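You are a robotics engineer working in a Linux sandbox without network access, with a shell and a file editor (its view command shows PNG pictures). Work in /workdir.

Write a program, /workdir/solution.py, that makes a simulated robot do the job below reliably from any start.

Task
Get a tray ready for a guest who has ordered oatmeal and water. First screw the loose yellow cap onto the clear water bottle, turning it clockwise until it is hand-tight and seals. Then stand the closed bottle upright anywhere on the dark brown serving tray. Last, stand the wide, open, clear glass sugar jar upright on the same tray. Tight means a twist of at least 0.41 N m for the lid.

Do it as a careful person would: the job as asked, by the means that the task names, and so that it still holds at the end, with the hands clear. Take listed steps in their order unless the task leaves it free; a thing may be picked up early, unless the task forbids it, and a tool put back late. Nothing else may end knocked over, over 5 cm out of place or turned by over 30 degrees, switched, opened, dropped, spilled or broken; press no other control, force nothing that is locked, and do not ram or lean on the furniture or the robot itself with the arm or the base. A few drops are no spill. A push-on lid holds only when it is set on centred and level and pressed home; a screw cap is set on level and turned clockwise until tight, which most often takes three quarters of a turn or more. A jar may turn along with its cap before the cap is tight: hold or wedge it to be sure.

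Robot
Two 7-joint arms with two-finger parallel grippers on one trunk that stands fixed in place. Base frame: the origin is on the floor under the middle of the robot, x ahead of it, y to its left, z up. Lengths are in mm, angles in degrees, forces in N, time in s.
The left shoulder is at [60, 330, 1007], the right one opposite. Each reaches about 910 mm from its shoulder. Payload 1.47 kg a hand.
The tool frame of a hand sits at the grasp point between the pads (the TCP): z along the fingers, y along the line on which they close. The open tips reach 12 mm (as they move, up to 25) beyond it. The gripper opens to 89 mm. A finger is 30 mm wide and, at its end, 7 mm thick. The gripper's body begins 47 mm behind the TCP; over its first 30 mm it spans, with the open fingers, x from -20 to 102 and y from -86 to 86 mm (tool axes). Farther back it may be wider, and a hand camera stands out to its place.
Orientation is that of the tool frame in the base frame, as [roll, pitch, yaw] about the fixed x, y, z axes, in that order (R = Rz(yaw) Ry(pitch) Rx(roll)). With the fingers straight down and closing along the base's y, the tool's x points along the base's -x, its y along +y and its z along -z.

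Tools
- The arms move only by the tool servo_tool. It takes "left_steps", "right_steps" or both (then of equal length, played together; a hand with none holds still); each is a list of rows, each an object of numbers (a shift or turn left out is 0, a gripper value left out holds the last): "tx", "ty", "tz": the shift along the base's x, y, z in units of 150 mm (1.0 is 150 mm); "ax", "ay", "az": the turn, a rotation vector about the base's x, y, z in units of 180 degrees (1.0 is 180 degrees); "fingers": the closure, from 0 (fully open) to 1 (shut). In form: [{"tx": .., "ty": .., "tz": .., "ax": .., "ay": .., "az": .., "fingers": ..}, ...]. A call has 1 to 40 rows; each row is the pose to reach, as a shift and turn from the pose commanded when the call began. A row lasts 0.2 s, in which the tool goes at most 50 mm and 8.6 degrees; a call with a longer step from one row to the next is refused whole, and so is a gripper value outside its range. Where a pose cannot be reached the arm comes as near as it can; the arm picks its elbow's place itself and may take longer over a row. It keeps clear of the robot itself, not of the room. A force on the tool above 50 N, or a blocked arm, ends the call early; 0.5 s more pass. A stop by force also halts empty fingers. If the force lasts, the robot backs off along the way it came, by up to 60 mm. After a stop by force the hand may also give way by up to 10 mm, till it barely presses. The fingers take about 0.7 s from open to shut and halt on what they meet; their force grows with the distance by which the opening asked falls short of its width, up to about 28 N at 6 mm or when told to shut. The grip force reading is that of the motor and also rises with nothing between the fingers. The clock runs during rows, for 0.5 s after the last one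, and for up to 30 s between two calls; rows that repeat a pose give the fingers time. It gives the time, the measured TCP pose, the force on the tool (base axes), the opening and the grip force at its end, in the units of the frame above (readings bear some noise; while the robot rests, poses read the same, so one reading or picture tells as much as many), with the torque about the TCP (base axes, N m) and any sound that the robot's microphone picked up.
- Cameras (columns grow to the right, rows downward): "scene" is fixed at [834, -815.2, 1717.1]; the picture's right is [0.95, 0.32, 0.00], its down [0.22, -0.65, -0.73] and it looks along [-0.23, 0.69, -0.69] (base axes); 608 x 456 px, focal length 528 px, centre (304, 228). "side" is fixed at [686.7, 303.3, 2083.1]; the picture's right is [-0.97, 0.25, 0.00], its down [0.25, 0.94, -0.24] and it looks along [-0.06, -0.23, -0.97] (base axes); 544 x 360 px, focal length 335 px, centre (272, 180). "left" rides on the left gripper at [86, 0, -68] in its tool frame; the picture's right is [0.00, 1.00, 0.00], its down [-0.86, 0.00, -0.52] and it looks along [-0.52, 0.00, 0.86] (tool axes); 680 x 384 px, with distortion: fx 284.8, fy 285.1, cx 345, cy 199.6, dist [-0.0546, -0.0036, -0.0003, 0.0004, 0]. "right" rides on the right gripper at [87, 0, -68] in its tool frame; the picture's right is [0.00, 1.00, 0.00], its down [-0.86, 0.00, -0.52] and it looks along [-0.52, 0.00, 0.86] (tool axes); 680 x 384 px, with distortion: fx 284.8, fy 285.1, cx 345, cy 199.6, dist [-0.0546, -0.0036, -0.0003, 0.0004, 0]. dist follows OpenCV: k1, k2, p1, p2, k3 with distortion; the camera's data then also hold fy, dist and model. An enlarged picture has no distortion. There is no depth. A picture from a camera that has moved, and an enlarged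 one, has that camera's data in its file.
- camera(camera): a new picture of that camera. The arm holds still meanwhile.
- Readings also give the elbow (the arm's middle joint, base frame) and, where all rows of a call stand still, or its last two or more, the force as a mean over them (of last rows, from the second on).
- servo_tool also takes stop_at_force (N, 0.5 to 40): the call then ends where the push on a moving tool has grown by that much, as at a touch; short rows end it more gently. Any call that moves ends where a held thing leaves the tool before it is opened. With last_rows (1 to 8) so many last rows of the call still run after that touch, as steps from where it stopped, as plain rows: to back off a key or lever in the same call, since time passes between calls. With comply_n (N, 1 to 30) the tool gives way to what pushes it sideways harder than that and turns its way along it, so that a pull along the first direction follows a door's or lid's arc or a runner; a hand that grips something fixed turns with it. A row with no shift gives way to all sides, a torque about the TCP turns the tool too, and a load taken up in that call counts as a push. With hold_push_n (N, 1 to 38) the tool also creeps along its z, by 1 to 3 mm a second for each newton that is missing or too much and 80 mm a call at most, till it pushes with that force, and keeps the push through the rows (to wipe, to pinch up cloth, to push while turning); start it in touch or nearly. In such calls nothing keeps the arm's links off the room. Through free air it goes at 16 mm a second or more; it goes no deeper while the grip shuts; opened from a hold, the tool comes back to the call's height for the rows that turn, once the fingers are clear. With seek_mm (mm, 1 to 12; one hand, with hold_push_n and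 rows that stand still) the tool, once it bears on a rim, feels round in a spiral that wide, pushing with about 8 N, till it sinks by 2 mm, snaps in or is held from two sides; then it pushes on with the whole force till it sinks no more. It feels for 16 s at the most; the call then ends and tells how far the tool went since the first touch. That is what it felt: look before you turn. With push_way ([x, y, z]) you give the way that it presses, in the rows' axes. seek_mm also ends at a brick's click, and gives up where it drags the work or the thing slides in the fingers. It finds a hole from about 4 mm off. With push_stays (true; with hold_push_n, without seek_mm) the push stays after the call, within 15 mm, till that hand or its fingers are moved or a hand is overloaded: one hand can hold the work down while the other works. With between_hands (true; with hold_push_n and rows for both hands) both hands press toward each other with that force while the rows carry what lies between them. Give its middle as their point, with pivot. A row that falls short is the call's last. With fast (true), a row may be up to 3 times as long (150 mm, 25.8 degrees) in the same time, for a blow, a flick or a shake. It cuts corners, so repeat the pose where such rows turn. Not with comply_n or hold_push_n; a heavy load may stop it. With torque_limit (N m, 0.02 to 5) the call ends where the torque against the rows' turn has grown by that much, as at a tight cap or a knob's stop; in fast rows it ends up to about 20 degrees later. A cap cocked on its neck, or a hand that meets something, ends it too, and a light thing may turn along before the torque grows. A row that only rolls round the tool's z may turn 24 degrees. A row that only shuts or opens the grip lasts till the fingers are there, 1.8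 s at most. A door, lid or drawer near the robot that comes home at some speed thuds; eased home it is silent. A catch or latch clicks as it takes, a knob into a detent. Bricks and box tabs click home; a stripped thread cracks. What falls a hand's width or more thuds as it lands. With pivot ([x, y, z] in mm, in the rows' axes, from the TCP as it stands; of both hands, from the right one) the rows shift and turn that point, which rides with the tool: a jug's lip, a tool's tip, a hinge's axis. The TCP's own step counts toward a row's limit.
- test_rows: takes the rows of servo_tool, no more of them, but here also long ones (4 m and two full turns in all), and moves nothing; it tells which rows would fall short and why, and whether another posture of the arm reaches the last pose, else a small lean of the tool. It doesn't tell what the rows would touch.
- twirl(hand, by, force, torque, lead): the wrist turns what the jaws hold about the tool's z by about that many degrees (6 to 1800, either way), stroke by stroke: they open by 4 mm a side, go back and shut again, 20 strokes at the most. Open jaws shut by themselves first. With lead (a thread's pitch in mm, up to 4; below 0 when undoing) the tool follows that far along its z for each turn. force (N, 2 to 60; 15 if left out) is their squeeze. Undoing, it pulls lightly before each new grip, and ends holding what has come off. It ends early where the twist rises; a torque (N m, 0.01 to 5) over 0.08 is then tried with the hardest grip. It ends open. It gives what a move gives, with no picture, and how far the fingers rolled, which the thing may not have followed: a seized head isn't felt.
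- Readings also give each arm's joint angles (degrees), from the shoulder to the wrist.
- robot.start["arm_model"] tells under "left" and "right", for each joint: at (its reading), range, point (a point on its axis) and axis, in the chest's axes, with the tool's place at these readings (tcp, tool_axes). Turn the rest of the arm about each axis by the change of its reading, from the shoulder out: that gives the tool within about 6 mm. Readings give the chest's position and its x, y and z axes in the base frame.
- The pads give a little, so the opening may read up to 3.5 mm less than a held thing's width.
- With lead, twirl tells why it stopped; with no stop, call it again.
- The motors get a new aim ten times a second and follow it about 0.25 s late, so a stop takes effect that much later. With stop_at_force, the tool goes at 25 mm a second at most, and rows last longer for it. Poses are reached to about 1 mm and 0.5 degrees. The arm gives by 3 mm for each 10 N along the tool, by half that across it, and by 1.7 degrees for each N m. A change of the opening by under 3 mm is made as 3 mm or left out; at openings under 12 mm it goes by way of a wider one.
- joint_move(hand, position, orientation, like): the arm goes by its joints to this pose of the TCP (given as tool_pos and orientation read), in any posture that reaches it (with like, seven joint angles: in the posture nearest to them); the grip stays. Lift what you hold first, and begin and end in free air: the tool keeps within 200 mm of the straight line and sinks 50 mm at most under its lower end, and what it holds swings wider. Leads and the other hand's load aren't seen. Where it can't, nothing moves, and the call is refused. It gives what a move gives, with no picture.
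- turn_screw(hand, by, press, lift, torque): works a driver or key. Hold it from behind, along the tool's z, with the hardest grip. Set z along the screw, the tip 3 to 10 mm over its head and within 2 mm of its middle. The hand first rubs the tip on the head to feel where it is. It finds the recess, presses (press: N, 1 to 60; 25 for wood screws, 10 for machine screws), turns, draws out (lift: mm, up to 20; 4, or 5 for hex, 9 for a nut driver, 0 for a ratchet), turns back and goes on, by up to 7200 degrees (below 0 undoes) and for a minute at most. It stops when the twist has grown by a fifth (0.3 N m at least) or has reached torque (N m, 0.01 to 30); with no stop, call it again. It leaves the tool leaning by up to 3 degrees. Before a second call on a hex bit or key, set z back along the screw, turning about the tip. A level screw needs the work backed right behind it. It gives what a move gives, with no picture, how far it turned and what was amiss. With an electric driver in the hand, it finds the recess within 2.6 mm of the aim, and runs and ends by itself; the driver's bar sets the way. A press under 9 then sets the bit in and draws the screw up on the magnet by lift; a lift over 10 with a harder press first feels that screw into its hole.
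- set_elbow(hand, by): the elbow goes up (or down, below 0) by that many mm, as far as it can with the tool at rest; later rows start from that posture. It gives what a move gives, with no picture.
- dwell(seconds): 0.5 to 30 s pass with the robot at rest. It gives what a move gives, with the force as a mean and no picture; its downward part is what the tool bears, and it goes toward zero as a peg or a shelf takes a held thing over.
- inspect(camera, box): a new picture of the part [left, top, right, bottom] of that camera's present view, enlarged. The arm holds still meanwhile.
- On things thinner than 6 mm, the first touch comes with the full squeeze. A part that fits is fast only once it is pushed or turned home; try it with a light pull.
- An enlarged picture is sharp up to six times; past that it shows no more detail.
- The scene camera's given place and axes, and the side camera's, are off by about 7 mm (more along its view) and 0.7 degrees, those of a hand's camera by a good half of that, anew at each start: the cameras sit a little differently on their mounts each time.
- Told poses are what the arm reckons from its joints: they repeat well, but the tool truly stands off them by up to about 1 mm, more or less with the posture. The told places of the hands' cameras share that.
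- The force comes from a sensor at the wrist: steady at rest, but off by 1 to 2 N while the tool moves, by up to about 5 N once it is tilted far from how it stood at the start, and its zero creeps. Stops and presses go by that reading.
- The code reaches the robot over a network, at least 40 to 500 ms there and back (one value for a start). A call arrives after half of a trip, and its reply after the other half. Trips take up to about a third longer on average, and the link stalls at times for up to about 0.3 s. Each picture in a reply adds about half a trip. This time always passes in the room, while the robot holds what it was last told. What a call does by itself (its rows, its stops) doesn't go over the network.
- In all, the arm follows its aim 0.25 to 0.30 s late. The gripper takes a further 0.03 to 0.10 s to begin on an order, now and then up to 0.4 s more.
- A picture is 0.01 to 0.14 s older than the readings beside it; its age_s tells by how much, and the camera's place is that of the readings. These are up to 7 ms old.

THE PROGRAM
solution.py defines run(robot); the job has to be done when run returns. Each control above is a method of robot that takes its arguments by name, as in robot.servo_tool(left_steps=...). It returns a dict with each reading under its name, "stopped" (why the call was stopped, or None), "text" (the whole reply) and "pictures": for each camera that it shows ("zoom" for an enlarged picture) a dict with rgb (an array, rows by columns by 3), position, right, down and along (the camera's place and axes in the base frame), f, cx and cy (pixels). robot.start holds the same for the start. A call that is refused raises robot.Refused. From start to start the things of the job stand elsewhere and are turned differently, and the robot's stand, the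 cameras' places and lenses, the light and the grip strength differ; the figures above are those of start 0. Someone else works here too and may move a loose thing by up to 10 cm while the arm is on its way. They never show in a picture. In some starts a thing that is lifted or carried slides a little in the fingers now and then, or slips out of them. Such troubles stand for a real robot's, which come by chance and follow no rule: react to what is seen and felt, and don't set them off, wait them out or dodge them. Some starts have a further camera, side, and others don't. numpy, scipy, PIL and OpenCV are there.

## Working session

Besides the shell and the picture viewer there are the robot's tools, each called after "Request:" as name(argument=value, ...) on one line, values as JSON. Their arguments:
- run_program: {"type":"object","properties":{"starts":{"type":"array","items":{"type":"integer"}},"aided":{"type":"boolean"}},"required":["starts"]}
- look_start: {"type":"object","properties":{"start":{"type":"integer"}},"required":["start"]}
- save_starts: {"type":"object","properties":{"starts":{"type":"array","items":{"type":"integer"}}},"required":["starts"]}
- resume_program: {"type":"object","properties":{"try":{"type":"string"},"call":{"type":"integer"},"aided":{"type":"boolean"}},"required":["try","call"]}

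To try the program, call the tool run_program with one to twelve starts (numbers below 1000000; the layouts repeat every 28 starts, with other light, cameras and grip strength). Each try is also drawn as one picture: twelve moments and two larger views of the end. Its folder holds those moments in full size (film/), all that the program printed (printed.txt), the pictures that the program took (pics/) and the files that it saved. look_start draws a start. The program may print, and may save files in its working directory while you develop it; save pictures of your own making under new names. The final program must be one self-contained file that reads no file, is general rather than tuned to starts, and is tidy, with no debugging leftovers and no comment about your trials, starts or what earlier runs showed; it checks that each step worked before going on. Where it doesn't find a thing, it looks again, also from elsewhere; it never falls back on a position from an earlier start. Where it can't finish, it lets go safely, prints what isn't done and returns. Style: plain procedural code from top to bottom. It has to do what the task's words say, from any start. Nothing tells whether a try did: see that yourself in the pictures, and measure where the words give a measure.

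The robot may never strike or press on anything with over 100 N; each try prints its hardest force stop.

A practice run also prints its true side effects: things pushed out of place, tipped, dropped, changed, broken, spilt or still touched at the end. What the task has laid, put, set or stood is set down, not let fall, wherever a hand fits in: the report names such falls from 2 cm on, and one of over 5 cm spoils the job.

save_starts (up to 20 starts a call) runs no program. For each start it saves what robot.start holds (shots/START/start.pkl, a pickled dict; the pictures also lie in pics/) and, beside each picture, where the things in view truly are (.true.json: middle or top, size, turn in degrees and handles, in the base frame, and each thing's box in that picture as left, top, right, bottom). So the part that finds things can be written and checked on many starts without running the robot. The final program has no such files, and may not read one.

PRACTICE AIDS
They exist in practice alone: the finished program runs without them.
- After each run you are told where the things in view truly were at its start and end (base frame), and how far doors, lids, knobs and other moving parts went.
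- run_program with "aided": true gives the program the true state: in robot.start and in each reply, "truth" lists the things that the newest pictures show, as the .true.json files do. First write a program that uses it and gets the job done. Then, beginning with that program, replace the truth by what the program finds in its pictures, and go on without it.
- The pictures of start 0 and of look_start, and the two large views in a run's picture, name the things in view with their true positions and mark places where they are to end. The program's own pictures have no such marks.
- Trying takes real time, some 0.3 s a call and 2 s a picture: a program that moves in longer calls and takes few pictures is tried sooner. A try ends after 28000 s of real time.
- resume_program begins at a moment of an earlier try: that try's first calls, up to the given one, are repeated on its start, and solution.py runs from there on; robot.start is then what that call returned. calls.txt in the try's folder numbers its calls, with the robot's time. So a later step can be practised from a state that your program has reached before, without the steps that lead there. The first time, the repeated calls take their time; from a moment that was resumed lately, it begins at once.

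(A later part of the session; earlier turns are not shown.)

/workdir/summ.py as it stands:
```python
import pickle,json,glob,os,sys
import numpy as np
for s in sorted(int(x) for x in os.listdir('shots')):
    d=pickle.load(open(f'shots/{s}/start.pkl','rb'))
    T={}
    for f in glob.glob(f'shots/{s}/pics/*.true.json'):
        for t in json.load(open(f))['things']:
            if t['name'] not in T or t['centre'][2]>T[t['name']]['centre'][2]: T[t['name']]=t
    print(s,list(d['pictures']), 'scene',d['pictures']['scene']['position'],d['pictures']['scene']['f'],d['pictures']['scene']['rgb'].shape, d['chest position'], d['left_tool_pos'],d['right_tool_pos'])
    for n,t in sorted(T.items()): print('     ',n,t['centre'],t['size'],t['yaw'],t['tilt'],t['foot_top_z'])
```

```bash
cd /workdir && ls && cat src/a_head.py src/b_geom.py src/c_see.py
```

```text
data.py
kin.py
me.pkl
mont.py
ov.py
pics
runs
shots
solution.py
src
start0
summ.py
t1.py
t_edge.py
v
x1.py
xlib.py
"""Screw the cap onto the water bottle, then stand the bottle and the sugar jar on the tray.

Lengths are in mm, angles in degrees, forces in N. The place of a thing is the middle of its foot.
"""
import cv2
import numpy as np
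from scipy import ndimage, optimize, stats
from scipy.spatial.transform import Rotation

UP = np.array([0.0, 0.0, 1.0])
SHOULDER = {"left": np.array([60.0, 330.0, 1007.0]), "right": np.array([60.0, -330.0, 1007.0])}
LENS = np.array([86.0, 0.0, -68.0])          # hand camera, in the tool frame

CAP_RADIUS, CAP_HEIGHT = 16.0, 13.0
BOTTLE_RADIUS, BOTTLE_HEIGHT = 32.0, 213.0
RING_RADIUS, RING_HEIGHT = 15.5, 198.5       # yellow ring on the bottle's neck
JAR_RADIUS, JAR_HEIGHT = 59.0, 110.0
TRAY_FLOOR, TRAY_RIM, RISER_TOP = 8.0, 18.0, 70.0


# ---------------------------------------------------------------- pictures

def project(pic, points):
    """Pixels at which points of the base frame appear."""
    d = np.asarray(points, float) - pic["position"]
    depth = np.maximum(d @ pic["along"], 1.0)
    x, y = d @ pic["right"] / depth, d @ pic["down"] / depth
    k1, k2, p1, p2, k3 = pic.get("dist", np.zeros(5))
    r = np.minimum(x * x + y * y, 3.0)
    gain = 1 + k1 * r + k2 * r ** 2 + k3 * r ** 3
    u = x * gain + 2 * p1 * x * y + p2 * (r + 2 * x * x)
    v = y * gain + p1 * (r + 2 * y * y) + 2 * p2 * x * y
    return np.stack([pic["cx"] + pic["f"] * u, pic["cy"] + pic.get("fy", pic["f"]) * v], -1)


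def sample(pic, image, points, outside=0.0):
    """Values of an image at a two-dimensional array of points."""
    pixels = np.clip(project(pic, points), -9, 9999).astype(np.float32)
    return cv2.remap(image, pixels, None, cv2.INTER_LINEAR, borderValue=(outside,) * 3)


def level_grid(centre, half, step):
    """Level grid of points round centre; rows run along x, columns along y."""
    xs, ys = (np.arange(-h, h + step / 2, step) for h in np.broadcast_to(half, 2))
    return np.stack(np.meshgrid(xs, ys, [0.0], indexing="ij"), -1)[:, :, 0] + centre


def circle(radius, height, count):
    turn = np.arange(count) * 2 * np.pi / count
    return np.stack([radius * np.cos(turn), radius * np.sin(turn), np.full(count, float(height))], -1)


def climb(score, start, step):
    """The nearest peak of a score, and its height."""
    simplex = np.vstack([start, start + np.eye(len(start)) * step])
    found = optimize.minimize(lambda x: -score(x), start, method="Nelder-Mead",
                              options={"initial_simplex": simplex, "xatol": 0.03, "fatol": 1e-4})
    return found.x, -found.fun


def tints(pic):
    """Smoothed logarithms of a picture's red, green and blue."""
    return cv2.split(np.log(cv2.GaussianBlur(pic["rgb"].astype(np.float32), (0, 0), 0.7) + 15))


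def yellowness(pic):
    """High on the cap and the neck's ring, near zero on wood, tray and counter."""
    red, green, blue = tints(pic)
    return np.clip(green - blue - 1.3 * np.abs(red - green), -0.05, 0.4)


def mount_error(pics, position, axes, width):
    """Shift of a hand camera on its mount (tool axes), from where its own fingertips appear."""
    light = np.max([p["rgb"].max(2) for p in pics], 0).astype(np.float32)
    light = np.minimum(light, 130)
    s = np.linspace(0.15, 0.85, 8)[:, None]
    edges = [([15, 5.5, 12], [15, 1.5, 12], [0.7, 0, 0.7]),
             ([15, 0, 12], [-15, 0, 12], [0, -1, 0]),
             ([-15, 0, 12], [-15, 0, -15], [0, -1, 0])]
    points = np.vstack([(a + s * np.subtract(b, a) + [0, width / 2, 0]) * [1, side, 1]
                        for side in (1, -1) for a, b, _ in edges])
    outward = np.vstack([np.tile(out, (len(s), 1)) * [1, side, 1] for side in (1, -1) for _, _, out in edges])

    def contrast(shifts, reach):
        at = points - np.reshape(shifts, (-1, 1, 3))
        beside, on = (sample(pics[-1], light, position + (at + k * outward) @ axes.T) for k in (reach, -reach))
        return np.sqrt(np.maximum(beside - on, 0)).mean(1)

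    shifts = np.mgrid[-15:16:1.5, -15:16:1.5, -18:19:1.5].reshape(3, -1).T
    return climb(lambda x: contrast(x, 0.6)[0], shifts[contrast(shifts, 1.2).argmax()], 0.7)[0]


def unit(v):
    return v / (np.linalg.norm(v, axis=-1, keepdims=True) + 1e-9)


def outline_score(pics, radius, low, high, reach, band=None):
    """Score for feet of an upright yellow cylinder or band: yellow within its outline, none beyond."""
    images = [yellowness(pic) for pic in pics]
    spokes = circle(1.0, 0.0, 24)

    def score(feet):
        feet = np.reshape(feet, (-1, 1, 3))
        total = 0.0
        for pic, image in zip(pics, images):
            ray = feet + radius * spokes + UP * (low + high) / 2 - pic["position"]
            far = (ray * spokes).sum(-1, keepdims=True) > 0
            points = feet + radius * spokes + UP * np.where(far, high, low)
            outward = unit(np.cross(ray, np.cross(UP, spokes)))
            sides = unit(np.cross(UP, feet - pic["position"])) * np.repeat([1, -1], 3)[:, None]
            levels = np.tile(np.linspace(low, high, 5)[1:4], 2)[:, None]
            points = np.concatenate([points, feet + radius * sides + UP * levels], 1)
            outward = np.concatenate([outward, sides], 1)
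            inner, outer = (sample(pic, image, points + k * outward, np.nan) for k in (-reach, reach))
            if band:
                outer = np.maximum(outer, sample(pic, image, points - (band + reach) * outward, np.nan))
            step = np.nan_to_num(inner - outer)
            total = total + (step / (np.abs(step) + 0.15)).mean(1)
        return total / len(pics)
    return score


def jar_score(pics, reach):
    """Score for feet of the jar: its wall dims what lies behind, from the bottom up to the rim."""
    images = [np.log(cv2.GaussianBlur(pic["rgb"].astype(np.float32), (0, 0), 1.0) + 25).mean(2) for pic in pics]
    spokes = circle(1.0, 0.0, 48)

    def score(feet):
        feet = np.reshape(feet, (-1, 1, 3))
        parts = []
        for radius, height, sign in ((JAR_RADIUS - 1.8, JAR_HEIGHT, 1), (JAR_RADIUS - 3.5, 3.0, -1)):
            points = feet + radius * spokes + UP * height
            for pic, image in zip(pics, images):
                across, along = (sample(pic, image, points + reach * d, np.nan)
                                 - sample(pic, image, points - reach * d, np.nan)
                                 for d in (spokes, np.cross(UP, spokes)))
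                across *= sign * np.sign(((points - pic["position"]) * spokes).sum(-1))
                parts.append(np.nan_to_num(across / (np.abs(across) + 2 * np.abs(along) + 0.02)).mean(1))
        rim, bottom = np.reshape(parts, (2, len(pics), -1)).mean(1)
        return 0.4 * rim + 0.2 * bottom + 0.4 * np.minimum(rim, bottom)
    return score


def best_of(score, candidates):
    """The candidate with the highest score."""
    candidates = np.reshape(candidates, (-1, 3))
    scores = np.concatenate([score(candidates[i:i + 4000]) for i in range(0, len(candidates), 4000)])
    return candidates[scores.argmax()]


def refine(score, foot, free=2):
    """Climb from a foot in its first two or three coordinates; gives the foot and its score."""
    found, height = climb(lambda x: score(np.r_[x, foot[free:]])[0], foot[:free], 1.0)
    return np.r_[found, foot[free:]], height
```

```bash
cd /workdir && cat xlib.py && cat x1.py && cat data.py && cat t1.py && cat kin.py && cat mont.py
```

```text
import numpy as np, cv2, pickle, time
from scipy.spatial.transform import Rotation as Rot
np.set_printoptions(precision=2,suppress=True)
S={}
def note(r,tag=''):
    S.update({k:v for k,v in r.items()})
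    if tag: print('--',tag,'t',r.get('clock'),(r.get('stopped') or '')[:90])
    return r
def show(h):
    print('   ',h,S[h+'_tool_pos'],S[h+'_orientation'],'F',S[h+'_force'],'M',S[h+'_moment'],'w',S[h+'_width'],S[h+'_finger_force'],'q',S[h+'_joint angles'])
def pose(h):
    return np.array(S[h+'_tool_pos'],float),Rot.from_euler('xyz',S[h+'_orientation'],degrees=True).as_matrix()
def axes(head,tilt,roll=0):
    return (Rot.from_euler('z',head,degrees=True)*Rot.from_euler('y',-tilt,degrees=True)*Rot.from_euler('x',180,degrees=True)*Rot.from_euler('z',roll,degrees=True)).as_matrix()
def move(robot,h,pos=None,R=None,fingers=None,speed=200,turn=38,tag='move',**o):
    p0,R0=pose(h)
    d=np.zeros(3) if pos is None else np.array(pos,float)-p0
    w=np.zeros(3) if R is None else Rot.from_matrix(R@R0.T).as_rotvec(degrees=True)
    n=int(max(np.linalg.norm(d)/speed*5,np.linalg.norm(w)/turn*5))+1
    v=np.convolve(np.ones(n),np.ones(3));s=np.cumsum(v)/v.sum()
    rows=[dict(zip(['tx','ty','tz','ax','ay','az'],map(float,np.r_[d*k/150,w*k/180]))) for k in s]
    if fingers is not None:
        for r in rows:r['fingers']=float(fingers)
    r=note(robot.servo_tool(**{h+'_steps':rows},**o))
    if tag!='move': note(r,tag);show(h)
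    return r
def grip(robot,h,f):
    r=note(robot.servo_tool(**{h+'_steps':[{'fingers':float(f)}]*3}),'grip');show(h);return r
def truth(n):
    return S.setdefault('T',{}).get(n)
def snap(robot,c,name,box=None):
    r=robot.camera(camera=c) if box is None else robot.inspect(camera=c,box=[int(b) for b in box])
    note(r)
    for t in r.get('truth',[]) or []: S.setdefault('T',{})[t['name']]=t
    p=dict(r['pictures'][c if box is None else 'zoom'])
    p['state']={k:v for k,v in S.items() if k not in('pictures','arm_model')}
    pickle.dump(p,open(name+'.pkl','wb'))
    cv2.imwrite(name+'.png',p['rgb'][:,:,::-1])
    return p
def proj(p,X):
    d=np.asarray(X,float)-p['position'];z=d@p['along'];x=d@p['right']/z;y=d@p['down']/z
    if 'dist' in p:
        k1,k2,p1,p2,k3=p['dist'];r=x*x+y*y;g=1+k1*r+k2*r*r+k3*r**3
        x,y=x*g+2*p1*x*y+p2*(r+2*x*x),y*g+p1*(r+2*y*y)+2*p2*x*y
    return np.stack([p['cx']+p['f']*x,p['cy']+p.get('fy',p['f'])*y],-1)
def zoom(robot,c,p,X,half,name):
    u,v=proj(p,X);r=half*p['f']/((np.array(X)-p['position'])@p['along'])
    H,W=p['rgb'].shape[:2]
    try: return snap(robot,c,name,[max(0,u-r),max(0,v-r),min(W,u+r),min(H,v+r)])
    except robot.Refused as e: print('refused',e)
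def begin(robot):
    note(robot.start)
    for t in robot.start.get('truth',[]) or []: S.setdefault('T',{})[t['name']]=t
SH={'left':np.array([60,330.]),'right':np.array([60,-330.])}
def bearing(h,p): d=np.array(p[:2])-SH[h];return np.degrees(np.arctan2(d[1],d[0]))
def jm(robot,h,p,tilt,roll=0):
    b=bearing(h,p);R=axes(b,tilt,roll)
    like=[b if h=='right' else -b,0,0,80+tilt*.6,0,80-tilt,roll]
    note(robot.joint_move(hand=h,position=[float(x) for x in p],orientation=Rot.from_matrix(R).as_euler('xyz',degrees=True).tolist(),like=[float(x) for x in like]),'jm');show(h)
def rad(robot,h,p,tilt,roll=0,**o): return move(robot,h,p,axes(bearing(h,p),tilt,roll),**o)
def extra(r):
    print('   >>',[l for l in r['text'].split('\n') if not l.startswith(('left_','right_','chest','clock'))])
from scipy import ndimage as N
from scipy.stats import siegelslopes
def plan(p,xs,ys,z):
    X,Y=np.meshgrid(xs,ys,indexing='ij');uv=proj(p,np.dstack([X,Y,np.full(X.shape,z)])).astype(np.float32)
    return cv2.remap(p['rgb'],uv,None,cv2.INTER_LINEAR).astype(np.float32)
def run(robot):
    begin(robot);E=[];Y=[]
    for h in ('left','right'):
        p=robot.start['pictures'][h];xs=np.arange(360,720,2.);ys=np.arange(-250,251,10.)+p['position'][1]
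        v=np.log(plan(p,xs,ys,835)+10);w=v[...,0]-v[...,2]
        E+=list(xs[N.correlate1d(w,np.r_[np.ones(8),-np.ones(8)],axis=0).argmax(0)]);Y+=list(ys)
    a,b=siegelslopes(E,Y)
    jm(robot,'right',[b+70-a*130,-130,1250],35)
    jm(robot,'left',[b+70+a*330,330,1250],35)
    snap(robot,'left','sl');snap(robot,'right','sr')
    snap(robot,'right','srz',[140,20,540,250])
    snap(robot,'left','fl',[205,200,495,364]);snap(robot,'right','fr',[205,200,495,364])
    rad(robot,'right',[b+130-a*330,-330,1210],38)
    snap(robot,'right','j')
    snap(robot,'right','jz',[170,20,530,225])
    J=np.array(truth('brown sugar jar')['centre'])
    R=axes(bearing('right',J),38)
    rad(robot,'right',J+[0,0,260]-R@[87,0,-68],38)
    p=snap(robot,'right','k');zoom(robot,'right',p,J,110,'kz')
import pickle,glob,json,numpy as np,cv2
from scipy.spatial.transform import Rotation
from mont import mont
np.set_printoptions(precision=1,suppress=True,linewidth=200)
ST=[1,3,4,6,8,12,13,14,19,25,26,27]
def L(s,n): return pickle.load(open(f'runs/010_start{s}/{n}.pkl','rb'))
def tool(p,h): return np.array(p['state'][h+'_tool_pos']),Rotation.from_euler('xyz',p['state'][h+'_orientation'],degrees=True).as_matrix()
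def foot(s,n):
    t=L(s,'kz')['state']['T'][n];return np.array(t['centre'][:2]+[t['foot_top_z'][0]])
ME=pickle.load(open('me.pkl','rb'))
def C(s,n):
    h='left' if n in('sl','fl') else 'right';p=L(s,n);p['position']=p['position']+tool(p,h)[1]@ME[s,h];return p
from data import *
import time
exec(''.join(open('src/'+f+'.py').read() for f in ('a_head','b_geom','c_see')))
for s in ST:
    sl,sr=C(s,'sl'),C(s,'sr');B=foot(s,'water bottle');J=foot(s,'brown sugar jar');o=[]
    g=level_grid([640,-60,865],[180,340],2).reshape(-1,3)
    for pics in ([sr],[C(s,'srz')],[C(s,'fr')]):
        sc=outline_score(pics,15.5,196,200.5,1.3,5);b=best_of(sc,level_grid([B[0],B[1],865],12,2));b,qb=refine(sc,b,3)
        b2=best_of(sc,g[np.linalg.norm(g-b,axis=1)>12])
        o+=['%.2f/%.2f'%(qb,refine(sc,b2,3)[1])]
    for n,st in (('j',3),('kz',2)):
        g=level_grid([750,-380,J[2]],[190,250],st).reshape(-1,3)
        sc=jar_score([C(s,n)],3);j,q=refine(sc,best_of(sc,g));j2=best_of(sc,g[np.linalg.norm(g-J,axis=1)>15])
        o+=[n,(j-J)[:2],'%.2f/%.2f'%(q,sc(j2)[0])]
    o+=[refine(jar_score([C(s,'j'),C(s,'kz')],3),j,3)[0]-J]
    print(s,*o)
import numpy as np,pickle
from scipy.spatial.transform import Rotation as Rot
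from scipy.optimize import least_squares
def fk(m,q,pts=False):
    R=np.eye(3);t=np.zeros(3);P=[];A=[]
    for p,a,d in zip(np.array(m['point']),np.array(m['axis']),np.radians(np.array(q)-m['at'])):
        P.append(R@p+t+[0,0,1007]);A.append(R@a)
        r=Rot.from_rotvec(a/np.linalg.norm(a)*d).as_matrix()
        t=t+R@(p-r@p);R=R@r
    pos=R@m['tcp']+t+[0,0,1007];ax=R@np.array(m['tool_axes']).T
    return (pos,ax,np.array(P),np.array(A)) if pts else (pos,ax)
def ik(m,pos,R,q0,n=60):
    q=np.array(q0,float);lo,hi=np.array(m['range']).T
    for i in range(n):
        p,r,P,A=fk(m,q,True)
        e=np.r_[(pos-p)/300,Rot.from_matrix(R@r.T).as_rotvec()]
        if np.linalg.norm(e)<1e-3:break
        J=np.vstack([np.cross(A,p-P).T/300,A.T])
        dq=J.T@np.linalg.solve(J@J.T+2e-3*np.eye(6),e)
        dq*=min(1,0.25/np.abs(dq).max())
        q=np.clip(q+np.degrees(dq),lo+2,hi-2)
    return q,np.linalg.norm(e)*300
def axes(head,tilt,roll=0):
    # camera ahead/on top at roll 0; tilt from straight down toward heading
    return (Rot.from_euler('z',head,degrees=True)*Rot.from_euler('y',-tilt,degrees=True)*Rot.from_euler('x',180,degrees=True)*Rot.from_euler('z',roll,degrees=True)).as_matrix()
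M=pickle.load(open('/workdir/shots/0/start.pkl','rb'))['arm_model']
import sys,cv2,numpy as np
def mont(ims,cols,out,labels=None,scale=1.0):
    h=max(i.shape[0] for i in ims);w=max(i.shape[1] for i in ims)
    rows=(len(ims)+cols-1)//cols
    M=np.zeros((rows*h,cols*w,3),np.uint8)
    for k,i in enumerate(ims):
        i=i.copy()
        if labels: 
            cv2.putText(i,str(labels[k]),(4,16),0,0.55,(0,0,0),3);cv2.putText(i,str(labels[k]),(4,16),0,0.55,(0,255,255),1)
        M[k//cols*h:k//cols*h+i.shape[0],k%cols*w:k%cols*w+i.shape[1]]=i
    if scale!=1: M=cv2.resize(M,None,fx=scale,fy=scale,interpolation=cv2.INTER_AREA)
    cv2.imwrite(out,M)
if __name__=='__main__':
    out,cols,scale=sys.argv[1],int(sys.argv[2]),float(sys.argv[3]);fs=sys.argv[4:]
    mont([cv2.imread(f) for f in fs],cols,out,['/'.join(x for x in f.split('/')[1:] if x!='pics')[:-4] for f in fs],scale)
```

```bash
cd /workdir && cat t_edge.py && python3 summ.py | head -70 && python3 mont.py v/a.png 3 0.9 $(for s in 1 3 4 6 8 12 13 14 19 25 26 27; do echo runs/010_start$s/sl.png; done) && python3 mont.py v/b.png 3 0.9 $(for s in 1 3 4 6 8 12 13 14 19 25 26 27; do echo runs/010_start$s/sr.png; done)
```

```text
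from xlib import *
import json,glob
from mont import mont
def rays(p,uv):
    K=np.array([[p['f'],0,p['cx']],[0,p.get('fy',p['f']),p['cy']],[0,0,1]])
    xy=cv2.undistortPoints(np.array(uv,float).reshape(-1,1,2),K,np.array(p.get('dist',np.zeros(5)))).reshape(-1,2)
    return p['along']+xy[:,:1]*p['right']+xy[:,1:]*p['down']
def plan(p,xs,ys,z):
    X,Y=np.meshgrid(xs,ys,indexing='ij');uv=proj(p,np.dstack([X,Y,np.full(X.shape,z)])).astype(np.float32)
    return cv2.remap(p['rgb'],uv,None,cv2.INTER_LINEAR).astype(np.float32)
for s in range(40):
    d=pickle.load(open(f'shots/{s}/start.pkl','rb'))
    T={t['name']:t for f in glob.glob(f'shots/{s}/pics/*.true.json') for t in json.load(open(f))['things']}
    z0=T['water bottle']['foot_top_z'][0];o=[]
    for h in ('left','right'):
        p=d['pictures'][h];xs=np.arange(360,720,2.);ys=np.arange(-250,251,10.)+p['position'][1]
        v=np.log(plan(p,xs,ys,z0-30)+10);w=v[...,0]-v[...,2]
        from scipy import ndimage as N
        k=np.r_[np.ones(8),-np.ones(8)]/8
        e=xs[N.correlate1d(w,k,axis=0).argmax(0)]
        from scipy.stats import siegelslopes
        a,b=siegelslopes(e,ys);o+=[round(np.degrees(a),1),round(b),round(np.mean(abs(e-a*ys-b)<5),2)]
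        g=cv2.cvtColor(p['rgb'],cv2.COLOR_RGB2GRAY)
    J=T['brown sugar jar']['centre'];C=T.get('lid',{'centre':[np.nan]*2})['centre'];B=T['water bottle']['centre'];R=T['serving tray']['centre']
    print(s,*o,'|',*[np.round(q[0]-a*q[1]-b) for q in (C,J,B,R)],end='\n' if s%2 else '   ;   ')
0 ['scene', 'right', 'left', 'side'] scene [ 834.  -815.2 1717.1] 528.3 (456, 608, 3) [0.0, 0.0, 1007.0] [352.4, 170.5, 1230.6] [347.3, -180.7, 1215.3]
      brown sugar jar [736.0, -426.0, 990.0] [120.0, 116.0, 110.0] -146.0 0 [935.0, 1045.0]
      foam bowl [749.0, -200.0, 1041.0] [148.0, 148.0, 45.0] -6.0 180 [1018.0, 1063.0]
      lid [556.0, -116.0, 871.0] [32.0, 32.0, 13.0] 179.0 0 [865.0, 878.0]
      serving tray [692.0, 259.0, 874.0] [400.0, 300.0, 18.0] 87.0 0 [865.0, 883.0]
      water bottle [677.0, -16.0, 971.0] [64.0, 64.0, 213.0] -176.0 0 [865.0, 1078.0]
1 ['scene', 'right', 'left', 'side'] scene [ -14.1   20.1 1508.6] 229.3 (456, 608, 3) [0.1, -0.0, 1007.0] [374.5, 116.2, 1211.7] [287.8, -141.5, 1279.6]
      brown sugar jar [773.0, -391.0, 984.0] [120.0, 116.0, 110.0] -105.0 0 [929.0, 1039.0]
      serving tray [668.0, 264.0, 868.0] [400.0, 300.0, 18.0] -91.0 0 [859.0, 877.0]
      water bottle [545.0, -179.0, 965.0] [64.0, 64.0, 213.0] -102.0 0 [859.0, 1072.0]
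2 ['scene', 'right', 'left', 'side'] scene [  947.  -1051.8  1831.5] 626.4 (456, 608, 3) [0.1, 0.1, 1006.9] [325.8, 217.2, 1274.1] [373.8, -115.1, 1181.4]
      brown sugar jar [772.0, -345.0, 983.0] [120.0, 116.0, 110.0] 64.0 0 [928.0, 1038.0]
      foam bowl [787.0, -106.0, 1033.0] [148.0, 148.0, 45.0] -3.0 180 [1011.0, 1056.0]
      lid [589.0, -34.0, 864.0] [32.0, 32.0, 13.0] -178.0 0 [858.0, 871.0]
      serving tray [640.0, 425.0, 867.0] [400.0, 300.0, 18.0] 87.0 0 [858.0, 876.0]
      water bottle [699.0, 89.0, 964.0] [64.0, 64.0, 213.0] -3.0 0 [858.0, 1071.0]
3 ['scene', 'right', 'left', 'side'] scene [ 876.7 1017.4 2001.5] 595.3 (456, 608, 3) [-0.2, 0.0, 1007.2] [368.8, 132.0, 1198.1] [341.7, -190.9, 1248.4]
      brown sugar jar [665.0, -495.0, 999.0] [120.0, 116.0, 110.0] 12.0 0 [944.0, 1054.0]
      foam bowl [719.0, -268.0, 1050.0] [148.0, 148.0, 45.0] -12.0 180 [1028.0, 1073.0]
      lid [536.0, -165.0, 881.0] [32.0, 32.0, 13.0] 173.0 0 [874.0, 887.0]
      serving tray [692.0, 275.0, 883.0] [400.0, 300.0, 18.0] 82.0 0 [874.0, 892.0]
      water bottle [674.0, -61.0, 981.0] [64.0, 64.0, 213.0] -164.0 0 [874.0, 1087.0]
4 ['scene', 'right', 'left', 'side'] scene [ 483.9  979.5 1693.1] 587.9 (456, 608, 3) [-0.1, -0.1, 1006.9] [374.3, 114.9, 1239.2] [301.2, -109.4, 1280.4]
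      brown sugar jar [697.0, -487.0, 992.0] [120.0, 116.0, 110.0] -179.0 0 [937.0, 1047.0]
      serving tray [741.0, 361.0, 876.0] [400.0, 300.0, 18.0] -79.0 0 [867.0, 885.0]
      water bottle [731.0, -69.0, 974.0] [64.0, 64.0, 213.0] -126.0 0 [867.0, 1080.0]
5 ['scene', 'right', 'left', 'side'] scene [1000.2 -570.8 1824.8] 510.3 (456, 608, 3) [-0.2, -0.0, 1006.9] [350.6, 174.2, 1230.8] [377.4, -102.8, 1232.5]
      brown sugar jar [824.0, -325.0, 981.0] [120.0, 116.0, 110.0] -81.0 0 [925.0, 1036.0]
      lid [590.0, -75.0, 862.0] [32.0, 32.0, 13.0] -178.0 0 [855.0, 868.0]
      serving tray [697.0, 374.0, 864.0] [400.0, 300.0, 18.0] -10.0 0 [855.0, 873.0]
      water bottle [687.0, 12.0, 962.0] [64.0, 64.0, 213.0] 53.0 0 [855.0, 1068.0]
6 ['scene', 'right', 'left', 'side'] scene [ 174.  -528.1 1913. ] 626.4 (456, 608, 3) [-0.2, 0.0, 1007.0] [302.7, 104.9, 1280.8] [355.2, -165.3, 1246.4]
      brown sugar jar [714.0, -356.0, 997.0] [120.0, 116.0, 110.0] 62.0 0 [942.0, 1052.0]
      foam bowl [722.0, -165.0, 1048.0] [148.0, 148.0, 45.0] -6.0 180 [1026.0, 1071.0]
      lid [527.0, -83.0, 879.0] [32.0, 32.0, 13.0] 180.0 0 [872.0, 885.0]
      serving tray [620.0, 419.0, 881.0] [400.0, 300.0, 18.0] -109.0 0 [872.0, 890.0]
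      water bottle [516.0, -160.0, 979.0] [64.0, 64.0, 213.0] -62.0 0 [872.0, 1085.0]
7 ['scene', 'right', 'left', 'side'] scene [  581.4 -1100.3  1892. ] 626.4 (456, 608, 3) [-0.1, 0.0, 1007.0] [346.6, 182.4, 1214.3] [295.8, -123.6, 1284.7]
      brown sugar jar [785.0, -400.0, 991.0] [120.0, 116.0, 110.0] -74.0 0 [936.0, 1046.0]
      serving tray [630.0, 348.0, 875.0] [400.0, 300.0, 18.0] 87.0 0 [866.0, 884.0]
      water bottle [554.0, 10.0, 972.0] [64.0, 64.0, 213.0] 90.0 0 [866.0, 1079.0]
8 ['scene', 'right', 'left', 'side'] scene [ 671.3  789.8 1724. ] 467.9 (456, 608, 3) [-0.0, 0.0, 1006.9] [307.8, 89.2, 1261.7] [343.1, -188.0, 1228.0]
      brown sugar jar [724.0, -437.0, 982.0] [120.0, 116.0, 110.0] -162.0 0 [927.0, 1037.0]
      lid [565.0, -144.0, 863.0] [32.0, 32.0, 13.0] 174.0 0 [857.0, 870.0]
      serving tray [698.0, 269.0, 866.0] [400.0, 300.0, 18.0] -10.0 0 [857.0, 875.0]
      water bottle [611.0, -79.0, 963.0] [64.0, 64.0, 213.0] -172.0 0 [857.0, 1070.0]
9 ['scene', 'right', 'left', 'side'] scene [ 301.   803.4 1812.3] 541.3 (456, 608, 3) [0.1, -0.2, 1007.0] [370.7, 126.0, 1183.6] [306.7, -93.9, 1253.8]
      brown sugar jar [761.0, -401.0, 985.0] [120.0, 116.0, 110.0] 122.0 0 [930.0, 1040.0]
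      lid [565.0, -126.0, 866.0] [32.0, 32.0, 13.0] -173.0 0 [860.0, 873.0]
      serving tray [610.0, 326.0, 869.0] [400.0, 300.0, 18.0] -113.0 0 [860.0, 878.0]
      water bottle [730.0, -16.0, 966.0] [64.0, 64.0, 213.0] 153.0 0 [860.0, 1073.0]
10 ['scene', 'right', 'left', 'side'] scene [ 350.4 -581.6 1911. ] 480.2 (456, 608, 3) [-0.0, -0.0, 1007.0] [285.4, 144.9, 1295.1] [364.7, -143.1, 1225.6]
      brown sugar jar [717.0, -363.0, 998.0] [120.0, 116.0, 110.0] 132.0 0 [943.0, 1053.0]
      foam bowl [739.0, -167.0, 1049.0] [148.0, 148.0, 45.0] -7.0 180 [1027.0, 1072.0]
      lid [546.0, -82.0, 880.0] [32.0, 32.0, 13.0] 178.0 0 [873.0, 886.0]
      serving tray [648.0, 369.0, 882.0] [400.0, 300.0, 18.0] -93.0 0 [873.0, 891.0]
      water bottle [698.0, 29.0, 980.0] [64.0, 64.0, 213.0] -62.0 0 [873.0, 1086.0]
11 ['scene', 'right', 'left', 'side'] scene [ 769.4  614.8 1869.5] 434.1 (456, 608, 3) [-0.2, -0.1, 1007.0] [287.0, 141.9, 1294.7] [358.7, -157.6, 1215.9]
      brown sugar jar [739.0, -330.0, 983.0] [120.0, 116.0, 110.0] 17.0 0 [928.0, 1038.0]
      foam bowl [747.0, -156.0, 1034.0] [148.0, 148.0, 45.0] -8.0 180 [1011.0, 1056.0]
      lid [555.0, -69.0, 864.0] [32.0, 32.0, 13.0] 178.0 0 [858.0, 871.0]
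      serving tray [681.0, 254.0, 867.0] [400.0, 300.0, 18.0] -176.0 0 [858.0, 876.0]
      water bottle [721.0, 16.0, 964.0] [64.0, 64.0, 213.0] 43.0 0 [858.0, 1071.0]
12 ['scene', 'right', 'left', 'side'] scene [ 929.5  712.9 1711.5] 393.1 (456, 608, 3) [-0.1, -0.1, 1007.1] [381.6, 87.7, 1196.3] [337.1, -198.7, 1222.5]
      brown sugar jar [673.0, -445.0, 997.0] [120.0, 116.0, 110.0] -64.0 0 [942.0, 1052.0]
      foam bowl [719.0, -207.0, 1048.0] [148.0, 148.0, 45.0] -8.0 180 [1025.0, 1071.0]
      lid [527.0, -119.0, 879.0] [32.0, 32.0, 13.0] 178.0 0 [872.0, 885.0]
      serving tray [644.0, 235.0, 881.0] [400.0, 300.0, 18.0] -98.0 0 [872.0, 890.0]
      water bottle [533.0, -214.0, 979.0] [64.0, 64.0, 213.0] 95.0 0 [872.0, 1085.0]
13 ['scene', 'right', 'left', 'side'] scene [  97.5  567.1 1954.2] 626.4 (456, 608, 3) [0.0, 0.2, 1007.0] [276.9, 161.7, 1295.7] [387.9, -56.1, 1196.5]Traceback (most recent call last):
  File "/workdir/summ.py", line 10, in <module>
    for n,t in sorted(T.items()): print('     ',n,t['centre'],t['size'],t['yaw'],t['tilt'],t['foot_top_z'])
                                  ~~~~~^^^^^^^^^^^^^^^^^^^^^^^^^^^^^^^^^^^^^^^^^^^^^^^^^^^^^^^^^^^^^^^^^^^^
BrokenPipeError: [Errno 32] Broken pipe
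```

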